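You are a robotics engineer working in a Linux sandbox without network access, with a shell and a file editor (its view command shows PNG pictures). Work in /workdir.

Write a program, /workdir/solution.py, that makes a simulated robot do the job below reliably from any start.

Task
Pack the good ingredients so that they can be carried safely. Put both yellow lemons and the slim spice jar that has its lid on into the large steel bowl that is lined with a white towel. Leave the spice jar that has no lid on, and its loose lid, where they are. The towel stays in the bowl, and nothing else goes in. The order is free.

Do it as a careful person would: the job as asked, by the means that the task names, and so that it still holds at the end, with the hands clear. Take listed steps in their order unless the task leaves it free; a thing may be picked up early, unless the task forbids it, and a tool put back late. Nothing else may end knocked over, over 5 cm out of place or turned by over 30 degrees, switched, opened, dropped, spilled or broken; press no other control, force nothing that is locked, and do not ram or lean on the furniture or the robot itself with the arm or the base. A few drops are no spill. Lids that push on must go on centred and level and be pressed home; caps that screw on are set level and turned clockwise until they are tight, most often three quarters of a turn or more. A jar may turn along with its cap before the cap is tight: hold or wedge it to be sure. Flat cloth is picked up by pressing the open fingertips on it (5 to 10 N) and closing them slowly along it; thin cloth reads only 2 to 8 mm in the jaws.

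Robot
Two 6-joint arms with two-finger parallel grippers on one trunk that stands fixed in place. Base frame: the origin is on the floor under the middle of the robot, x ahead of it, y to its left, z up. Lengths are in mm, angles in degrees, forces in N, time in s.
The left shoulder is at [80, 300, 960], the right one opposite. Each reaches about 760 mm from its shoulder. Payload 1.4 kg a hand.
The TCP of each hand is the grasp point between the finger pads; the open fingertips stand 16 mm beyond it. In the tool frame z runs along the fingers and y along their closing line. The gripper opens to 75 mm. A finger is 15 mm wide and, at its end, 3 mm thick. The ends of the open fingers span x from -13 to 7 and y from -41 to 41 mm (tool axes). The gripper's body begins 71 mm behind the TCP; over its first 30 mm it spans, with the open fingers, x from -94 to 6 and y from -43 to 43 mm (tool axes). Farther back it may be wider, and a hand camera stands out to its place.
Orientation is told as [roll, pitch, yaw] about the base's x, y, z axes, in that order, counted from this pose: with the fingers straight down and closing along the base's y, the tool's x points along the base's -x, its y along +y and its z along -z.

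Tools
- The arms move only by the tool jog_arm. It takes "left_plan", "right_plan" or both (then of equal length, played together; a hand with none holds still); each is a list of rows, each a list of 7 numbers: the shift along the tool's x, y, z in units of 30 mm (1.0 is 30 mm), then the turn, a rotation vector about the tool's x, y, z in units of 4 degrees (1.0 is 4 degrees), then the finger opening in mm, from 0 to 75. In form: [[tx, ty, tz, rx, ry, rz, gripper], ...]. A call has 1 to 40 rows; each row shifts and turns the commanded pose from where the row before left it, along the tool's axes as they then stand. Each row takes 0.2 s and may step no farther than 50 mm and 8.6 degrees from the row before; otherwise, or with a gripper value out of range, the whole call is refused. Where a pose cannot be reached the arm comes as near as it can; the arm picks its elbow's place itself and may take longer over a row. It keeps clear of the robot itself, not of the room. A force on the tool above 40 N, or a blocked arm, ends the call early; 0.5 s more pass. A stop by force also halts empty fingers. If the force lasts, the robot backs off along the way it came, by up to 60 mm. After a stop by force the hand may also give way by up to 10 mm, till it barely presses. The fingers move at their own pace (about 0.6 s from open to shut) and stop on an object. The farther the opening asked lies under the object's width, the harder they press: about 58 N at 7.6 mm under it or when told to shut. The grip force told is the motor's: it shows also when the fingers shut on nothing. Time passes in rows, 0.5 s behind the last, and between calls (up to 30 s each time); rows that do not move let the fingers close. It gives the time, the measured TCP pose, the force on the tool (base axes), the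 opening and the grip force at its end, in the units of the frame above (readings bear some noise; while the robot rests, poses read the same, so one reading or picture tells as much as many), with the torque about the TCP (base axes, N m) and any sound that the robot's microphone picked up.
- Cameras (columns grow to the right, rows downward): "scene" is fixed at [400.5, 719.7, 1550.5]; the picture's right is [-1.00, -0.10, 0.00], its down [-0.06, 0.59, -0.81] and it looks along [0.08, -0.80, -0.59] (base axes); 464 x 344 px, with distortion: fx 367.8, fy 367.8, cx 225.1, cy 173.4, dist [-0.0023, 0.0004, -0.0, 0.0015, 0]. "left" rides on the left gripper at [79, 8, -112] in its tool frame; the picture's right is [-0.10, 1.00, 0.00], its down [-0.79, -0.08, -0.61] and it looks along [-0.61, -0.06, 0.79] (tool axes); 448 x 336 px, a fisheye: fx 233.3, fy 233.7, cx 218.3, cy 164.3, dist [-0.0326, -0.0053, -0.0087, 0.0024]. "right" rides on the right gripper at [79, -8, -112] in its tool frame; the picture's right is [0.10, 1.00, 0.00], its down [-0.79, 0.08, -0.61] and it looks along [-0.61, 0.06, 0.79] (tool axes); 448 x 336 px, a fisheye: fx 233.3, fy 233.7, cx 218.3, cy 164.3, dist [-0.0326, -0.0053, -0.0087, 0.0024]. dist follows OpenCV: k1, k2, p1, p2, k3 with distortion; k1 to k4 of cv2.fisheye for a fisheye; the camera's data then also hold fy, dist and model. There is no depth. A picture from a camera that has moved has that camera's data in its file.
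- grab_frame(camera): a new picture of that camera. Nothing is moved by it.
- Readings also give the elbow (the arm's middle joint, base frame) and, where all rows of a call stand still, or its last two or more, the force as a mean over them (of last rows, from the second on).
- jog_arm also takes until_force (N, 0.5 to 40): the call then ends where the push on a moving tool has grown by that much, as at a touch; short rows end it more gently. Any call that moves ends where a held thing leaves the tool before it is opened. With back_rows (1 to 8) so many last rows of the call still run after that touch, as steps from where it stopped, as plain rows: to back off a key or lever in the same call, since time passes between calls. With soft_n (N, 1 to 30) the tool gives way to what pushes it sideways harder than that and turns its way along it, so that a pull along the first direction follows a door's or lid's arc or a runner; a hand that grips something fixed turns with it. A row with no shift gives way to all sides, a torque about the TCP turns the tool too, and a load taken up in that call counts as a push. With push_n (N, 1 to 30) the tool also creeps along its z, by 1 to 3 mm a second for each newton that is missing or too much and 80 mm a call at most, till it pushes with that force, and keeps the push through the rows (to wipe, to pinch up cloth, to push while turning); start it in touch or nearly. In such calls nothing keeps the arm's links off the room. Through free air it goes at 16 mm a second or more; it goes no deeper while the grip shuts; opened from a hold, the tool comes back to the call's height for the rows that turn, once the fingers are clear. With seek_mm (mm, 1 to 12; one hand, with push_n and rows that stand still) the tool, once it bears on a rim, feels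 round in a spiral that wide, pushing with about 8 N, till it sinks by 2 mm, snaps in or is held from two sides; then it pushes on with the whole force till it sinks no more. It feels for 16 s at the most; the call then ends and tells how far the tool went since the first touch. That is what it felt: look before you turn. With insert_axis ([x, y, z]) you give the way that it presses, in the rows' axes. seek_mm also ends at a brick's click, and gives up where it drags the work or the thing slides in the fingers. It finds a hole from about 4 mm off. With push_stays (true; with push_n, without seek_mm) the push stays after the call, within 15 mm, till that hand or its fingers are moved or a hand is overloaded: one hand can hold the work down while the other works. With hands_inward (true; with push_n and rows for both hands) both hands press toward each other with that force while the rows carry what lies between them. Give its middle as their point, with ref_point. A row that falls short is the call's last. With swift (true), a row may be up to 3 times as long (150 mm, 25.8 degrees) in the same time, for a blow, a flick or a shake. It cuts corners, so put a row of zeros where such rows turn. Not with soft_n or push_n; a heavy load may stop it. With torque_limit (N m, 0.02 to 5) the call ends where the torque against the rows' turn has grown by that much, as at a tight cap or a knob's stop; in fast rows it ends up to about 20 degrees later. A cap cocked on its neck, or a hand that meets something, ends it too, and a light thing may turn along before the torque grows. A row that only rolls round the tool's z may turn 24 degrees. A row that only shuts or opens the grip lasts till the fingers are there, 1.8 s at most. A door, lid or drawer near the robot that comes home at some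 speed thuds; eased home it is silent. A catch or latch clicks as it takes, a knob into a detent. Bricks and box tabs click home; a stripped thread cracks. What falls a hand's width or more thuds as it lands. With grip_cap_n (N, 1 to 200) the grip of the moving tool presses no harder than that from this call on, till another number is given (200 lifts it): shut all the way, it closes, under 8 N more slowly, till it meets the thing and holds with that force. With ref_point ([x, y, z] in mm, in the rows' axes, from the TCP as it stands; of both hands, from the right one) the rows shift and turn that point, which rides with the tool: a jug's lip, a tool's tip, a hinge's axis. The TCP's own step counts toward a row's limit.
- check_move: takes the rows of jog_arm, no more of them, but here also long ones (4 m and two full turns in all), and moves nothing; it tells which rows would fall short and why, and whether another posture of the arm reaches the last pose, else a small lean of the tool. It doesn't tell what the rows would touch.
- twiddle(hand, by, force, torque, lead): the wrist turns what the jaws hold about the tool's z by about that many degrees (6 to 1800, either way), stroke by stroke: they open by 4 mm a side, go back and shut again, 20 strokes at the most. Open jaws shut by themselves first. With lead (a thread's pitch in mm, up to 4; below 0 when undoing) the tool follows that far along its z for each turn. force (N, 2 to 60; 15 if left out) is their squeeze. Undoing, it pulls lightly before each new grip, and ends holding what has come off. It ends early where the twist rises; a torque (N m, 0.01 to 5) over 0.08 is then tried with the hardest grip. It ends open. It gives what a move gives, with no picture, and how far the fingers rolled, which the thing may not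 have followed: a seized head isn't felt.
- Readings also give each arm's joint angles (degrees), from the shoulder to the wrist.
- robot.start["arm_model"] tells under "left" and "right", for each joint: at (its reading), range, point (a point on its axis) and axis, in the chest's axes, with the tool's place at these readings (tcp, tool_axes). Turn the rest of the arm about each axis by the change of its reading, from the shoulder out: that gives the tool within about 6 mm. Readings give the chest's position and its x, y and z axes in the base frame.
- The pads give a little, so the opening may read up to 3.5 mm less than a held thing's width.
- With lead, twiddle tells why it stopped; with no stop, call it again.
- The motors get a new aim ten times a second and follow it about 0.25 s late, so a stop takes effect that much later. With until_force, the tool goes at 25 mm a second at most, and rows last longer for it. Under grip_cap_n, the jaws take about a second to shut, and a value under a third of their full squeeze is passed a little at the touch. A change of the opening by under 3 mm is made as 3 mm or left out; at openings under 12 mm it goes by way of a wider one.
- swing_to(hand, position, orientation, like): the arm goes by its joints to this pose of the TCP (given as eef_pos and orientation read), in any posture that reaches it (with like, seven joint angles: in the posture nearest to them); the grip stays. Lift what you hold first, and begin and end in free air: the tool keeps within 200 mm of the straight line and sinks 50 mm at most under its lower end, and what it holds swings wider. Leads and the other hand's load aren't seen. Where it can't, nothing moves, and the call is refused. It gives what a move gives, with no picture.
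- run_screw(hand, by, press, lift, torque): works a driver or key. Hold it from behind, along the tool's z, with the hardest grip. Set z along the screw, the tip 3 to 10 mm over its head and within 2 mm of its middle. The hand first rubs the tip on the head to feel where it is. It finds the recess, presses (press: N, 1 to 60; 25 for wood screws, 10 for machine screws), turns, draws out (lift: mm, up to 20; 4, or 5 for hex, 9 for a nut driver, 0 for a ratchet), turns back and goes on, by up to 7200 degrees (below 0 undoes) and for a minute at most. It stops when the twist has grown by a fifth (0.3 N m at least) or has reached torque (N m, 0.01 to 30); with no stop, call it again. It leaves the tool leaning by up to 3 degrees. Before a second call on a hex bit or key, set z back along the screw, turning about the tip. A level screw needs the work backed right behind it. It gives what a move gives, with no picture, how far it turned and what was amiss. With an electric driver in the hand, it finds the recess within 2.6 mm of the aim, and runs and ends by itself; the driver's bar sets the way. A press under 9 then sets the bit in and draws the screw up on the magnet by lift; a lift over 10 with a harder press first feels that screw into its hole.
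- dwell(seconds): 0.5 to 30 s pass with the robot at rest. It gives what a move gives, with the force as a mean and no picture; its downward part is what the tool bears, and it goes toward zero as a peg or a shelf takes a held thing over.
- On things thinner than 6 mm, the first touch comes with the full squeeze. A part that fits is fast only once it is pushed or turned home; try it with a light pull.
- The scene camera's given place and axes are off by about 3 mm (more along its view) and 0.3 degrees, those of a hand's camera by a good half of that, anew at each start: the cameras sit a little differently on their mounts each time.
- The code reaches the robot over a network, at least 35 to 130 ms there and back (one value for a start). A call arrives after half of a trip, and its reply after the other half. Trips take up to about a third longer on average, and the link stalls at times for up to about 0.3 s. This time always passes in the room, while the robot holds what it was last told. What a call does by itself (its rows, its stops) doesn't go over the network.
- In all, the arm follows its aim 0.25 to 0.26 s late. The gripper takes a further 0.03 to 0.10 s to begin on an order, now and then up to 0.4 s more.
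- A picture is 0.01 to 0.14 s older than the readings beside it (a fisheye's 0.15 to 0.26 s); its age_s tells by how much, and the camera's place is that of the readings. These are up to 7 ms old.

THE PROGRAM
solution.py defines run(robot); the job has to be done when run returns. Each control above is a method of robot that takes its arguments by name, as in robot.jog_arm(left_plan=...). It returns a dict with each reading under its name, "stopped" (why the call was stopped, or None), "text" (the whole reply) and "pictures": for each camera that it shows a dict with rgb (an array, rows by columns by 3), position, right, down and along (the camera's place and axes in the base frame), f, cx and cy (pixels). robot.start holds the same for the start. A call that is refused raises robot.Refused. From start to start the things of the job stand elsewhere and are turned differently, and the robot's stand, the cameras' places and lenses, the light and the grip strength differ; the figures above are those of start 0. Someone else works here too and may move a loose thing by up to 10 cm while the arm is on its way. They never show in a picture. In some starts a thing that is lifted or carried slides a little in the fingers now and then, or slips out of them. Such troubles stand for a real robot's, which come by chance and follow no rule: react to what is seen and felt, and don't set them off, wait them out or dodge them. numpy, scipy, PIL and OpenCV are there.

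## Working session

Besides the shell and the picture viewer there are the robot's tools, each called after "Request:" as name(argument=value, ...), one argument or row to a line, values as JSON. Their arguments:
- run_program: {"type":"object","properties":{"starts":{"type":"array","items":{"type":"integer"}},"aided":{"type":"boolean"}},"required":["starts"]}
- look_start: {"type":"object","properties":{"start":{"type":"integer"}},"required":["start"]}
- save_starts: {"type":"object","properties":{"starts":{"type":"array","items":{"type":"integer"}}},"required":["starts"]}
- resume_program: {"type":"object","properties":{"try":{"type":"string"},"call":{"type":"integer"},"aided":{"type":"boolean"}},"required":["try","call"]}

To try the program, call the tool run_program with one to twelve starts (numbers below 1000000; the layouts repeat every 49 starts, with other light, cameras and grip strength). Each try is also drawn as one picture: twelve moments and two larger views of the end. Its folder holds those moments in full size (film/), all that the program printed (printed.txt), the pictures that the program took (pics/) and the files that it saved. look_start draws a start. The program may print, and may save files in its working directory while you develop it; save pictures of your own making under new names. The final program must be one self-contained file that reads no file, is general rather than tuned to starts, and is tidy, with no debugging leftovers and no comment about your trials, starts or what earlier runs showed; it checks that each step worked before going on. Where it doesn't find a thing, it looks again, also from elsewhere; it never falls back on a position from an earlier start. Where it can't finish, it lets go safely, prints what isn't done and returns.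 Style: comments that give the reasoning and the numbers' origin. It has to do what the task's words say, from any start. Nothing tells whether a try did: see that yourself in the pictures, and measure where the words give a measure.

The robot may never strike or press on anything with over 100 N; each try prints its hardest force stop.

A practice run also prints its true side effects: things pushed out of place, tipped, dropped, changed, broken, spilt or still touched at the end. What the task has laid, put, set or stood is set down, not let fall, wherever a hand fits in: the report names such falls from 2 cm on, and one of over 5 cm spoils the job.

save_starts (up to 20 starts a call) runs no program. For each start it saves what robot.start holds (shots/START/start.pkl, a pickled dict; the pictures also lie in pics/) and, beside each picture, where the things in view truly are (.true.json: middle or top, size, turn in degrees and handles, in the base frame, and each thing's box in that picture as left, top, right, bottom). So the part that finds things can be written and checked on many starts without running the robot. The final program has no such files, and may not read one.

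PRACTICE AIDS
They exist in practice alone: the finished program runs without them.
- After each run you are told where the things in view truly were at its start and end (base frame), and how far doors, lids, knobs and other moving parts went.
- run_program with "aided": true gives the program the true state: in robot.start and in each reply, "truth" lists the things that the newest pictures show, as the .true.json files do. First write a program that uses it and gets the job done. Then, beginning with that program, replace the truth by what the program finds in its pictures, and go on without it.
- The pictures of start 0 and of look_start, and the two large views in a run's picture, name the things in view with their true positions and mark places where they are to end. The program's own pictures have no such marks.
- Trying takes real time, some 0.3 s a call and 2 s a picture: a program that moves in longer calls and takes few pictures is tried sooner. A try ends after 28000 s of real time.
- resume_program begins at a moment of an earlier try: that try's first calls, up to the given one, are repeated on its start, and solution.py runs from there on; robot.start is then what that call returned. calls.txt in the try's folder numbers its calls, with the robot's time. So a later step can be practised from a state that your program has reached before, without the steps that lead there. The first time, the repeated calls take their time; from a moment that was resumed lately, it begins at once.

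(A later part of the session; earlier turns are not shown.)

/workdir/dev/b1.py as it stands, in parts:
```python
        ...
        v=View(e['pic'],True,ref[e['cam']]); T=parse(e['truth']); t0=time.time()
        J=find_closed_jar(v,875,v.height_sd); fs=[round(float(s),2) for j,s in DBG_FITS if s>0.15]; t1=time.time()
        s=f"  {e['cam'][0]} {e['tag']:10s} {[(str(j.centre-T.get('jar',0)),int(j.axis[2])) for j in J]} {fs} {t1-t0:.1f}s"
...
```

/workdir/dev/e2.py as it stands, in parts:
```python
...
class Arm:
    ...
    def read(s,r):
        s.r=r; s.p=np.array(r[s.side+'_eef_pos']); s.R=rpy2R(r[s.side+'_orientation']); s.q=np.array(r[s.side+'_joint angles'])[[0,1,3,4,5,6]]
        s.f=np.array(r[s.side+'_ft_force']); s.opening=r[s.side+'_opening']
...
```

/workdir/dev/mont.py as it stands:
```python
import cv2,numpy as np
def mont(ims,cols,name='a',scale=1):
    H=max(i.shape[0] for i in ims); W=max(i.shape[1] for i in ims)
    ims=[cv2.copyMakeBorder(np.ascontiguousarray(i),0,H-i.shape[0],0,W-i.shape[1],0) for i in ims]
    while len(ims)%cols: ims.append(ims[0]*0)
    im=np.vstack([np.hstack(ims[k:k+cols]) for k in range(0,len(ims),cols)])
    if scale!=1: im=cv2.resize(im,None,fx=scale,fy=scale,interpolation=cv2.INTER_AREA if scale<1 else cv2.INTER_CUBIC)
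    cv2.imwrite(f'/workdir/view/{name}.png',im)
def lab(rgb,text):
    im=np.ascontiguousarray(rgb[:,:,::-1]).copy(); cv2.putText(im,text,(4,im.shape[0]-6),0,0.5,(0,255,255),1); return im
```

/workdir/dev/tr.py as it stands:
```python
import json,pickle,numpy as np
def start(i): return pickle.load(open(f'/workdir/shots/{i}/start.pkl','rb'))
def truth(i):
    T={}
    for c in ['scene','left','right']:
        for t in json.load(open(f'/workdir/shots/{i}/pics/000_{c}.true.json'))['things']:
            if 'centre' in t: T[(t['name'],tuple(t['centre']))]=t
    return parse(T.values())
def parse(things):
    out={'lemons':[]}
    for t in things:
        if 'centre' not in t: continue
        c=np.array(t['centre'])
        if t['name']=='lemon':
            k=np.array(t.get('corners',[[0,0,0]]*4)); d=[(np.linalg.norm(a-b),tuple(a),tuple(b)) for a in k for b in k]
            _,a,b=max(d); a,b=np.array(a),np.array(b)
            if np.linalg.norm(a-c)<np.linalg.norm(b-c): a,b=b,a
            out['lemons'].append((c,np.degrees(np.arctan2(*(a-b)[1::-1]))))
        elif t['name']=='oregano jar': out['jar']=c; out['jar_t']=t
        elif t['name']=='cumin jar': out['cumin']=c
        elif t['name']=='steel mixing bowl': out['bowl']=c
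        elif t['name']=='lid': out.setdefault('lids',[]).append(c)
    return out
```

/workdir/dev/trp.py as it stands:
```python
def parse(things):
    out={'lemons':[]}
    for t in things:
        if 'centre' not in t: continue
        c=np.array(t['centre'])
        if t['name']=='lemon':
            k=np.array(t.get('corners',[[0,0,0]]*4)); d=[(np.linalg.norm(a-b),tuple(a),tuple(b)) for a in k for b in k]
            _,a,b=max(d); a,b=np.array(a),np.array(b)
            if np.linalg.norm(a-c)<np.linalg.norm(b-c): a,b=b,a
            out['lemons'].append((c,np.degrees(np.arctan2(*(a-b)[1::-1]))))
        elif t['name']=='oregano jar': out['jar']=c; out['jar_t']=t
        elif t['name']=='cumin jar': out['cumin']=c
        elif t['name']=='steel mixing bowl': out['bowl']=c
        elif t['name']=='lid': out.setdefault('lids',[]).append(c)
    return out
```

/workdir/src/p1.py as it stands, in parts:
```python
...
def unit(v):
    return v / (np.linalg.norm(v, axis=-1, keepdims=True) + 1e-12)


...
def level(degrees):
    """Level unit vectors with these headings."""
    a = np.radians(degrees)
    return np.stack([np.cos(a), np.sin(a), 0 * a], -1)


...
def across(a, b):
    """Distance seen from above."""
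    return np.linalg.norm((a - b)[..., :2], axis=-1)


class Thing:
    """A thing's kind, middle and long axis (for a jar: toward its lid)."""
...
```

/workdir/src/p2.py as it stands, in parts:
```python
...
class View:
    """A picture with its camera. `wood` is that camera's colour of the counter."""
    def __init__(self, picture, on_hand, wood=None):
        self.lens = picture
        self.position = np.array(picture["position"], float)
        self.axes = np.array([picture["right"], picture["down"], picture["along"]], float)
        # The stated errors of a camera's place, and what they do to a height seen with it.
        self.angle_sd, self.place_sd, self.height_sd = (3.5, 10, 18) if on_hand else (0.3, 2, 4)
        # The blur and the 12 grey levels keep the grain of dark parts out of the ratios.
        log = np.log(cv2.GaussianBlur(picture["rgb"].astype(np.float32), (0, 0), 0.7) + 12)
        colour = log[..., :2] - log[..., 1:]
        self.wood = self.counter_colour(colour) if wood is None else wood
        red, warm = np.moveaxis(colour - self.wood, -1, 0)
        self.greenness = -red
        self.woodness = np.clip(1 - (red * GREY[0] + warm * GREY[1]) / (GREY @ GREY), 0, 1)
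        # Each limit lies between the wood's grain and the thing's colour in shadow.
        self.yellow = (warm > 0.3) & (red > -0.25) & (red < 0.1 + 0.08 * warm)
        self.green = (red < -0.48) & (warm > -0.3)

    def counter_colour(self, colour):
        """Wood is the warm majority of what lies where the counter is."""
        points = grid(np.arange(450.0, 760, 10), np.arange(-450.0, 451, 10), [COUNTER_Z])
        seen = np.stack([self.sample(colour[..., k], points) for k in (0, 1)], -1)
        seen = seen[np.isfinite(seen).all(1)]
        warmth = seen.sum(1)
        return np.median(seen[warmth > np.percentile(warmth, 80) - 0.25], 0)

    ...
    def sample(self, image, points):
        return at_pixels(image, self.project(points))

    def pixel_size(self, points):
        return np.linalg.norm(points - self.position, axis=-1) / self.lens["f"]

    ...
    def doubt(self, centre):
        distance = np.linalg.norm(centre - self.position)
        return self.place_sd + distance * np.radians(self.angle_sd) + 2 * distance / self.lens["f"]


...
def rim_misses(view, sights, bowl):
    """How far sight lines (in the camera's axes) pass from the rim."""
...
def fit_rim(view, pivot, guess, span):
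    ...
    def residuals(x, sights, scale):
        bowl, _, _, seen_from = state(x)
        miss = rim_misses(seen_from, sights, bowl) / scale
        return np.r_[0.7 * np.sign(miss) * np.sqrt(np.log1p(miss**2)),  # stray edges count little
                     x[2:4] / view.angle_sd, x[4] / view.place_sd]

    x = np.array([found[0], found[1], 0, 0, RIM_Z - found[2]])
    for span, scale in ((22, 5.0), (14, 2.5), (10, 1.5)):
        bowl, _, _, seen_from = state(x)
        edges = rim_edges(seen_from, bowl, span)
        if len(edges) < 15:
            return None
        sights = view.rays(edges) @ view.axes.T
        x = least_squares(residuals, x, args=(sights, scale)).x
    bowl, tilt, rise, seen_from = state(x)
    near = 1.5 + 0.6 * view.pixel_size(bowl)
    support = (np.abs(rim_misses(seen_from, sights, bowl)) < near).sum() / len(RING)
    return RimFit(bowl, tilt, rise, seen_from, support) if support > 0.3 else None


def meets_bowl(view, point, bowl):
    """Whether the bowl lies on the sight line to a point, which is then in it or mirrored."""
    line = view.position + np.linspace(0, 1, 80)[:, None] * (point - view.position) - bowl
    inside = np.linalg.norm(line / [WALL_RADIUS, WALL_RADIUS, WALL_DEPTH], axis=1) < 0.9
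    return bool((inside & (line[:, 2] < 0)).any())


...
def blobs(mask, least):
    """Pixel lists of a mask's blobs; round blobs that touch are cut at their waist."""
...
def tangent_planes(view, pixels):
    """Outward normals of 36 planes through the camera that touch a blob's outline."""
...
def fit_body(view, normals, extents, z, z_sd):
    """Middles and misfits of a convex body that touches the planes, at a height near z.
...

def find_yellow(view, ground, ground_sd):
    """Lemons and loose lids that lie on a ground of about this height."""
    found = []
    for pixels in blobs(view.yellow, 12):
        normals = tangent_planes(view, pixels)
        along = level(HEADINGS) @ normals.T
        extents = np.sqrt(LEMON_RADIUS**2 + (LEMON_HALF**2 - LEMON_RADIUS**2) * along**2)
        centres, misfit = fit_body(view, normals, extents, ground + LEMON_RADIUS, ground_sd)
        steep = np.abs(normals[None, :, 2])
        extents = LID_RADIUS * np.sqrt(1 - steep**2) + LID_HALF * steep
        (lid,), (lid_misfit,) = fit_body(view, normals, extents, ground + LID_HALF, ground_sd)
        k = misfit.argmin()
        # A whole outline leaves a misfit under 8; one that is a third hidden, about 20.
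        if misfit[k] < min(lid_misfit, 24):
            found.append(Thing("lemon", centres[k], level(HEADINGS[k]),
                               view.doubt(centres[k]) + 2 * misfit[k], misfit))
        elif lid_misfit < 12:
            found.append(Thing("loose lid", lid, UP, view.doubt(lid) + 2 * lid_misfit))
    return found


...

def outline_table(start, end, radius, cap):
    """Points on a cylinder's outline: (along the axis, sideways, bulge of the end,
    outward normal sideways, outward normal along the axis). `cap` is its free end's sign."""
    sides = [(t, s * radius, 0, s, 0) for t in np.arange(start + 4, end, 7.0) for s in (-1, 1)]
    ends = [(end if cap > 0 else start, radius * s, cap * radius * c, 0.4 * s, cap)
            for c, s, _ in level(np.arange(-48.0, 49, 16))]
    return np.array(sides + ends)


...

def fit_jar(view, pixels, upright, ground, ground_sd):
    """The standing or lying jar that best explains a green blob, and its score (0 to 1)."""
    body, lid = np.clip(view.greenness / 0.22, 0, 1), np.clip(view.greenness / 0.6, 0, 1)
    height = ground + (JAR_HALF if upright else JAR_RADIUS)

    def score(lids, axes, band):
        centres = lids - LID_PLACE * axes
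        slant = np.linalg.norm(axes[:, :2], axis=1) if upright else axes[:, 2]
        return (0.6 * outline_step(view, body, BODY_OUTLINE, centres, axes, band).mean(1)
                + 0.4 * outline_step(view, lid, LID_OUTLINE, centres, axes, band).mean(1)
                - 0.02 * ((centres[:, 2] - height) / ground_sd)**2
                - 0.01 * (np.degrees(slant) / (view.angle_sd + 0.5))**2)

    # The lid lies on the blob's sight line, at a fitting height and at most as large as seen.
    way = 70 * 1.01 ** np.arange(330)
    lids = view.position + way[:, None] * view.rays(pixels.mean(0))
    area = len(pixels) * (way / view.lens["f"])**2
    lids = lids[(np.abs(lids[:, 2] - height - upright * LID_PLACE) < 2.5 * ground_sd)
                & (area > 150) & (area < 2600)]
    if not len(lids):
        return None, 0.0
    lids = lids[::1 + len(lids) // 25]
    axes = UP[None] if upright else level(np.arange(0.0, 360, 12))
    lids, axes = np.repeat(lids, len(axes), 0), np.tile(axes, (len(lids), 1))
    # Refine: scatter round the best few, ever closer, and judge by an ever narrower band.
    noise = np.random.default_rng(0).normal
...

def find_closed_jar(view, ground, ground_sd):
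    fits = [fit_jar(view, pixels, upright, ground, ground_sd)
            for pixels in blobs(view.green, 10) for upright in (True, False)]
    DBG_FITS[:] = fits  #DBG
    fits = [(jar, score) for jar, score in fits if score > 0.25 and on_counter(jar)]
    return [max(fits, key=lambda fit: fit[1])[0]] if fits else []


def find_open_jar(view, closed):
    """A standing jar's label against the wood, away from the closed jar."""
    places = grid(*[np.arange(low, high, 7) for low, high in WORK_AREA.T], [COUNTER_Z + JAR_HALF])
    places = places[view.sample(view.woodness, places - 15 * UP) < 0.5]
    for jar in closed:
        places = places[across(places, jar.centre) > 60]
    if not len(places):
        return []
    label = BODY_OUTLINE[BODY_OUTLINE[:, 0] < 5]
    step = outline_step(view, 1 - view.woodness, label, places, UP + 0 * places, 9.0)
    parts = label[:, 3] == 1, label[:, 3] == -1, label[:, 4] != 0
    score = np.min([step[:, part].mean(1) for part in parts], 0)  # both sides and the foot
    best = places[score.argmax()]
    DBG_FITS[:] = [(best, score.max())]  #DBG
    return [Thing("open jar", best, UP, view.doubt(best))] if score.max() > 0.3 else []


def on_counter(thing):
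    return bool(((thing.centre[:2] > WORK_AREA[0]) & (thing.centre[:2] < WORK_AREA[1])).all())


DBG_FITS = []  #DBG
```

```bash
cd /workdir/src; python3 - <<'E'
s=open('p2.py').read()
s=s.replace('''        colour = log[..., :2] - log[..., 1:]
''','''        colour = np.dstack([log[..., :2] - log[..., 1:], log[..., 1]])
''').replace("red, warm = np.moveaxis","red, warm, bright = np.moveaxis").replace("for k in (0, 1)], -1)\n        seen","for k in range(3)], -1)\n        seen").replace("warmth = seen.sum(1)","warmth = seen[:, 0] + seen[:, 1]")
s=s.replace('''        # Each limit lies''','''        self.paleness = (1 - self.woodness) * np.clip((bright + 0.9) / 0.4, 0, 1)  # not a finger
        # Each limit lies''')
s=s.replace('''    places = places[view.sample(view.woodness, places - 15 * UP) < 0.5]''','''    places = places[view.sample(view.paleness, places - 15 * UP) > 0.3]''').replace("outline_step(view, 1 - view.woodness,","outline_step(view, view.paleness,")
s=s.replace('''        miss = rim_misses(seen_from, sights, bowl) / scale
        return np.r_[0.7 * np.sign(miss) * np.sqrt(np.log1p(miss**2)),  # stray edges count little
                     x[2:4] / view.angle_sd, x[4] / view.place_sd]

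    x = np.array([found[0], found[1], 0, 0, RIM_Z - found[2]])''','''        miss = (rim_misses(seen_from, sights, bowl) - x[5]) / scale  # blur shifts all edges by x[5]
        return np.r_[0.5 * np.sign(miss) * np.sqrt(np.log1p(miss**2)),  # stray edges count little
                     x[2:4] / view.angle_sd, x[4] / view.place_sd, x[5] / view.pixel_size(found)]

    x = np.array([found[0], found[1], 0, 0, RIM_Z - found[2], 0])''').replace("rim_misses(seen_from, sights, bowl)) < near","rim_misses(seen_from, sights, bowl) - x[5]) < near")
a=s.index('def outline_table'); b=s.index('def fit_jar')
s=s[:a]+'''def outline_table(start, end, radius, free_end):
    """Points on a cylinder's outline: along the axis, sideways, bulge of the free end, bulge
    toward the camera; then the outward normal: sideways, along the axis."""
    arc = level(np.arange(-48.0, 49, 16))[:, :2]
    sides = [(t, s * radius, 0, 0, s, 0) for t in np.arange(start + 4, end, 7.0) for s in (-1, 1)]
    if free_end < 0:
        return np.array(sides + [(start, radius * s, -radius * c, 0, 0.4 * s, -1) for c, s in arc])
    return np.array(sides + [(end, radius * s, radius * c, 0, 0.4 * s, 1) for c, s in arc]
                    + [(start, radius * s, 0, radius * c, 0, -1) for c, s in arc])


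BODY_OUTLINE = outline_table(-JAR_HALF + 1, 18, JAR_RADIUS, -1)
LID_OUTLINE = outline_table(LID_PLACE - LID_HALF, LID_PLACE + LID_HALF, LID_RADIUS, 1)


def outline_step(view, image, table, centres, axes, band):
    """By how much the image is higher just inside each outline point than just outside."""
    sight = unit(centres - view.position)
    side = unit(np.cross(axes, sight))
    upward, near = np.cross(sight, side), np.cross(axes, side)
    bulge = near * np.sign((near * upward).sum(1, keepdims=True))
    points = centres[:, None] + table[:, :4] @ np.stack([axes, side, bulge, near], 1)
    normals = table[:, 4:] @ np.stack([side, upward], 1)
    normals *= np.maximum(band, 1.6 * view.pixel_size(centres))[:, None, None]
    steps = [view.sample(image, points - k * normals) - view.sample(image, points + k * normals)
             for k in (0.5, 1.6)]
    return np.nan_to_num(np.mean(steps, 0))


'''+s[b:]
s=s.replace("parts = label[:, 3] == 1, label[:, 3] == -1, label[:, 4] != 0","parts = label[:, 4] == 1, label[:, 4] == -1, label[:, 5] != 0")
s=s.replace("body, lid = np.clip(view.greenness / 0.22, 0, 1), np.clip(view.greenness / 0.6, 0, 1)","body, lid = np.clip(view.greenness / 0.22, 0, 1), np.clip(view.greenness / 0.5 - 0.3, 0, 1)")
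s=s.replace("(0.6 * outline_step(view, body","(0.5 * outline_step(view, body").replace("+ 0.4 * outline_step(view, lid","+ 0.5 * outline_step(view, lid")
open('p2.py','w').write(s)
E
cd ../dev; sed -i "s/fs=\[round(float(s),2) for j,s in DBG_FITS if s>0.15\]/fs=[('U' if j.axis[2]>.5 else 'L')+f'{s:.2f}' for j,s in DBG_FITS if s>0.15]/" b1.py; cat >> b1.py <<'E'
out=[]
for i in range(40):
    v=View(tr.start(i)['pictures']['scene'],False); T=tr.truth(i); J=find_closed_jar(v,875,v.height_sd)
    out.append(f"{i}:"+','.join(('U' if j.axis[2]>.5 else 'L')+f'{100*s:.0f}' for j,s in DBG_FITS if s>0.15)+(f' e{np.linalg.norm(J[0].centre-T["jar"]):.0f}' if J else ''))
print(' | '.join(out))
E
python3 b1.py
```

```text
[-0.3 -0.5 -0.  85.3] [4.3 4.8 0.2 9.7] [ -9.8 -10.1  -0.3  50. ] [ 11.6  13.    0.7 100. ]
006_start0
  l survey     [('[27.3 -6.  -6.7]', 1)] ['U0.50', 'L0.37'] 0.0s open [176. 832.   0.] 0.27
  r survey     [('[ 49.7  28.3 -20.7]', 1)] ['U0.54', 'L0.52'] 0.0s open [ 15. -22.   0.] 0.33
  l pre90_jar  [('[ 7.2 -5.  16.3]', 1)] ['U0.69', 'U0.69'] 0.0s
  l pre45_jar  [('[ 1.  -4.3 16.3]', 1)] ['U0.60', 'U0.60'] 0.0s
  l pre0_jar   [] [] 0.0s
006_start14
  l survey     [('[ 19.4 -18.4  -9.6]', 1)] ['U0.48', 'L0.38'] 0.0s open [119. 797.   0.] 0.38
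  r survey     [('[ 61.3 134.  -41.7]', 0)] ['U0.46', 'L0.47'] 0.0s open [ 42. 153.   0.] 0.38
  l pre90_jar  [('[ 6.6 -6.4  2.1]', 1)] ['U0.64', 'U0.20'] 0.0s
  l pre45_jar  [('[ 2.6 -2.3  5.6]', 1)] ['U0.20', 'U0.58'] 0.0s
  l pre0_jar   [('[ 63.1 -33.   27.7]', 1)] ['U0.26', 'U0.26'] 0.0s
006_start22
  l survey     [('[ 23.    1.8 -17. ]', 1)] ['U0.42', 'L0.35'] 0.0s open [169. 833.   0.] 0.38
  r survey     [('[  0.9  32.  -20.9]', 1)] ['U0.56', 'L0.48'] 0.0s open [8. 7. 0.] 0.38
  l pre90_jar  [('[11.9 -3.1  8.7]', 1)] ['U0.61'] 0.0s
  l pre45_jar  [('[ 3.7 -3.5  9.6]', 1)] ['U0.54'] 0.0s
  l pre0_jar   [('[ 36.6 -21.1  20.2]', 1)] ['U0.27'] 0.0s
006_start9
  l survey     [('[ 29.7 -11.5  -7.2]', 1)] ['U0.34', 'L0.21'] 0.0s open [ 91. 641.   0.] 0.33
  r survey     [('[152.9 320.3 -32.4]', 0)] ['U0.49', 'L0.58'] 0.0s open [-196.  494.    0.] 0.27
  l pre90_jar  [('[ 5.7 -4.9 12.9]', 1)] ['U0.61'] 0.0s
  l pre45_jar  [('[-1.  -2.3 14.1]', 1)] ['U0.44', 'U0.44'] 0.0s
  l pre0_jar   [] [] 0.0s
006_start18
  l survey     [('[  1.6  -4.9 -11.9]', 1)] ['U0.31', 'L0.26'] 0.0s open [169. 790.   0.] 0.45
  r survey     [('[159.2 254.  -27.6]', 0)] ['U0.50', 'L0.51'] 0.0s open [43. -1.  0.] 0.39
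  l pre90_jar  [('[ 7.8 -4.8 -8.9]', 1)] ['U0.55', 'L0.22'] 0.0s
  l pre45_jar  [('[ 4.2 -4.1 -4.6]', 1)] ['U0.51'] 0.0s
  l pre0_jar   [('[ 60.9 -13.1  10.2]', 1)] ['U0.42'] 0.0s
0:U48,L42 e3 | 1:U46,L38 e9 | 2:U50,L36 e5 | 3:U49,L32 e4 | 4:U50,L38 e4 | 5:U40,L32 e2 | 6:U37,L39 e97 | 7:U42,L37 e7 | 8:U51,L43 e3 | 9:U36,L31 e7 | 10:U44,L41 e3 | 11:U42,L36 e7 | 12:U35,L36 e116 | 13:U43,L34 e2 | 14:U48,L36 e7 | 15:U46,L36 e11 | 16:U45,L39 e14 | 17:U48,L39 e10 | 18:U48,L40 e5 | 19:U41,L38 e2 | 20:U46,L35 e15 | 21:U42,L41 e8 | 22:U52,L47 e3 | 23:U43,L41 e9 | 24:U55,L42 e4 | 25:U50,L39 e6 | 26:U42,L26 e4 | 27:U32,L32 e114 | 28:U39,L29 e4 | 29:U34,L34 e5 | 30:U47,L39 e7 | 31:U47,L37 e3 | 32:U51,L46 e18 | 33:U52,L44 e2 | 34:U33,L36 e143 | 35:U48,L49 e175 | 36:U49,L46 e3 | 37:U47,L38 e4 | 38:U42,L44 e120 | 39:U41,L34 e6
```

```bash
cd /workdir/dev; cat > b2.py <<'E'
import sys,time,pickle
for f in ('p1','p2'): exec(open(f'/workdir/src/{f}.py').read())
from mont import *
ims=[]
for run in ('006_start0','006_start14','006_start22','006_start9','006_start18'):
    L=pickle.load(open(f'../runs/{run}/log.pkl','rb'))
    for e in L:
        if e['cam']=='right' and e['tag']=='survey':
            v=View(e['pic'],True); ims+=[lab(e['pic']['rgb'],run),lab(np.dstack([v.paleness*255]*3).astype(np.uint8),'')]
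mont(ims[:8],4)
E
python3 b2.py
```

```text
(no output)
```

View /workdir/view/a.png

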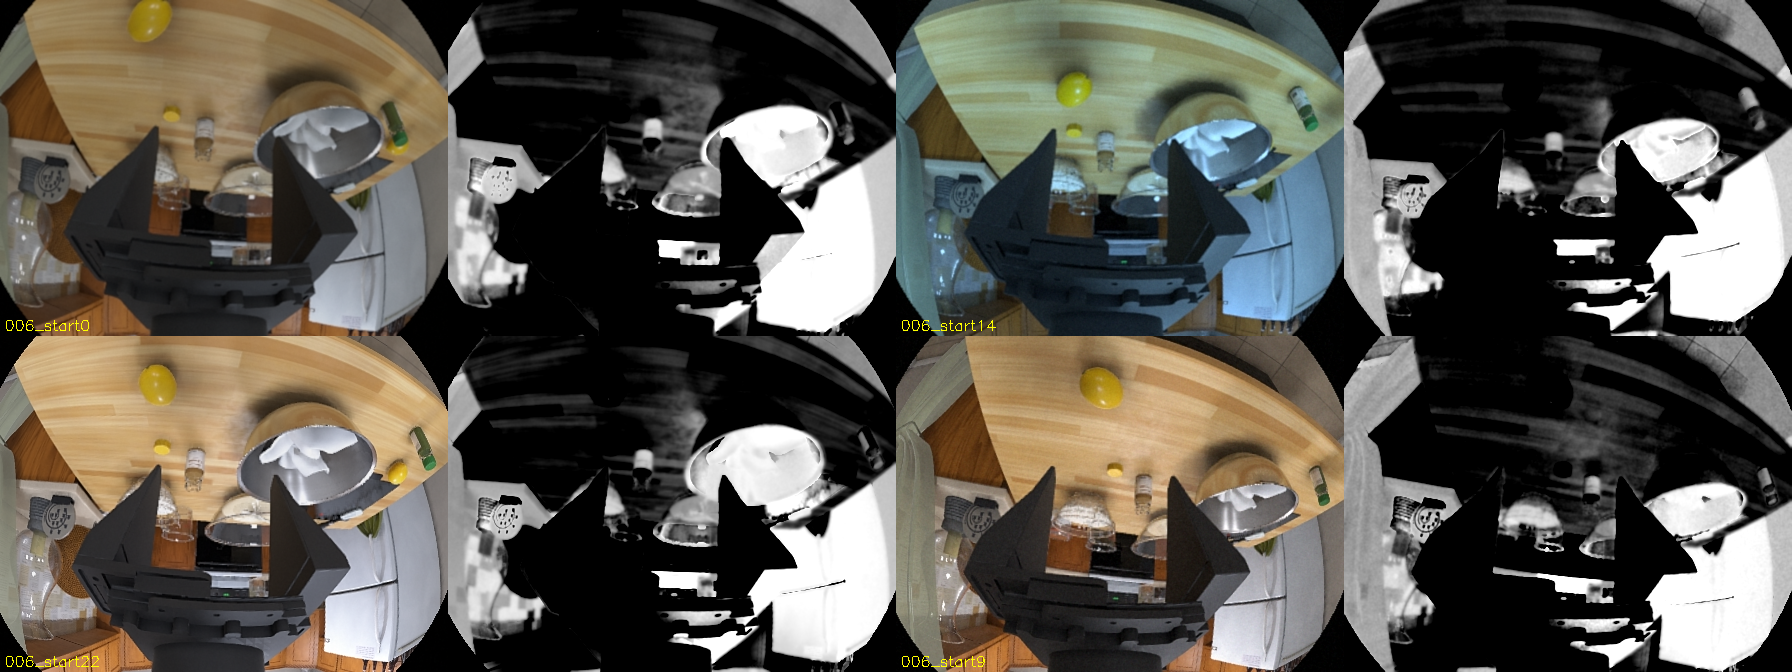

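```bash
cd /workdir/src; python3 - <<'E'
s=open('p2.py').read()
s=s.replace('''        self.paleness = (1 - self.woodness) * np.clip((bright + 0.9) / 0.4, 0, 1)  # not a finger
''','').replace('''        self.green = (red < -0.48) & (warm > -0.3)
''','''        self.green = (red < -0.48) & (warm > -0.3)
        self.white = (self.woodness < 0.45) & (bright > -0.7)
''')
s=s.replace('''def find_yellow(''','''def fit_standing(view, normals, radius, half_height, z, z_sd):
    """Middle and misfit of an upright cylinder."""
    steep = np.abs(normals[None, :, 2])
    centres, misfit = fit_body(view, normals, radius * np.sqrt(1 - steep**2) + half_height * steep,
                               z, z_sd)
    return centres[0], misfit[0]


def find_yellow(''')
s=s.replace('''        steep = np.abs(normals[None, :, 2])
        extents = LID_RADIUS * np.sqrt(1 - steep**2) + LID_HALF * steep
        (lid,), (lid_misfit,) = fit_body(view, normals, extents, ground + LID_HALF, ground_sd)
''','''        lid, lid_misfit = fit_standing(view, normals, LID_RADIUS, LID_HALF, ground + LID_HALF,
                                       ground_sd)
''')
a=s.index('def find_closed_jar'); b=s.index('def on_counter')
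s=s[:a]+'''def find_closed_jar(views):
    """In one picture a standing jar looks much like one that lies pointing away. Only the
    true pose comes out alike from several sides, so the views vote; standing wins a tie."""
    fits = [[fit_jar(view, pixels, upright) for pixels in blobs(view.green, 10)
             for upright in (True, False)] for view in views]
    DBG_FITS[:] = sum(fits, [])  #DBG
    fits = [[(jar, score + 0.05 * jar.axis[2]) for jar, score in own if score > 0.24 and on_counter(jar)]
            for own in fits]

    def alike(a, b):
        return across(a.centre, b.centre) < a.doubt + b.doubt and a.axis @ b.axis > 0.85

    def votes(jar):
        return sum(max([score for other, score in own if alike(jar, other)], default=0) for own in fits)

    jars = [jar for own in fits for jar, _ in own]
    if not jars:
        return []
    winner = max(jars, key=votes)
    return [min((jar for jar in jars if alike(jar, winner)), key=lambda jar: jar.doubt)]


def find_labelled_jars(view):
    """Standing jars, by their white label (40 high, its middle 35 over the counter)."""
    found = []
    for pixels in blobs(view.white, 40):
        label, misfit = fit_standing(view, tangent_planes(view, pixels), JAR_RADIUS - 1, 17,
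                                     COUNTER_Z + 35, view.height_sd)
        if misfit < 7:
            found.append(Thing("open jar", label + (JAR_HALF - 35) * UP, UP, view.doubt(label)))
    return found


'''+s[b:]
s=s.replace("def fit_jar(view, pixels, upright, ground, ground_sd):","def fit_jar(view, pixels, upright):").replace("height = ground + (JAR_HALF","height = COUNTER_Z + (JAR_HALF").replace("- height) / ground_sd)","- height) / view.height_sd)").replace("< 2.5 * ground_sd)","< 2.5 * view.height_sd)")
open('p2.py','w').write(s)
E
cd ../dev; cat > b1.py <<'E'
import sys,time,pickle
for f in ('p1','p2'): exec(open(f'/workdir/src/{f}.py').read())
exec(open('trp.py').read())
import tr
np.set_printoptions(precision=0,suppress=True,linewidth=170)
for run in ('006_start0','006_start14','006_start22','006_start9','006_start18','006_start8'):
    L=pickle.load(open(f'../runs/{run}/log.pkl','rb')); L=[e for e in L if e['tag']=='survey']
    V=[View(e['pic'],e['cam']!='scene') for e in L]; T=parse({(t['name'],tuple(t['centre'])):t for e in L for t in e['truth'] if 'centre' in t}.values())
    t0=time.time(); J=find_closed_jar(V); print(run,[(j.centre-T['jar'],j.axis) for j in J],time.time()-t0)
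    for v,e in zip(V,L):
        t0=time.time(); print('  ',e['cam'],[str(t.centre-T['cumin']) for t in find_labelled_jars(v) if on_counter(t) and across(t.centre,T['jar'])>70 and not meets_bowl(v,t.centre,np.r_[T['bowl'][:2],1000])],round(time.time()-t0,1))
E
python3 b1.py
```

```text
006_start0 [(array([ 2.,  1., -1.]), array([0., 0., 1.]))] 0.14915847778320312
   left [] 0.0
   right ['[ 24. -19. -11.]'] 0.0
   scene [] 0.0
006_start14 [(array([ 19., -18., -10.]), array([0., 0., 1.]))] 0.10066103935241699
   left [] 0.1
   right [] 0.0
   scene [] 0.1
006_start22 [(array([-0., -3., -1.]), array([0., 0., 1.]))] 0.14446544647216797
   left [] 0.0
   right ['[ 31.  10. -24.]'] 0.0
   scene [] 0.1
006_start9 [(array([-3., -4.,  1.]), array([0., 0., 1.]))] 0.14158010482788086
   left [] 0.0
   right [] 0.0
   scene [] 0.1
006_start18 [(array([-2., -4., -1.]), array([0., 0., 1.]))] 0.1453862190246582
   left [] 0.0
   right ['[42. -1. -6.]'] 0.0
   scene [] 0.1
006_start8 [(array([  8.,  -5., -13.]), array([0., 0., 1.]))] 0.05248212814331055
   left [] 0.1
   right [] 0.0
   scene [] 0.0
```

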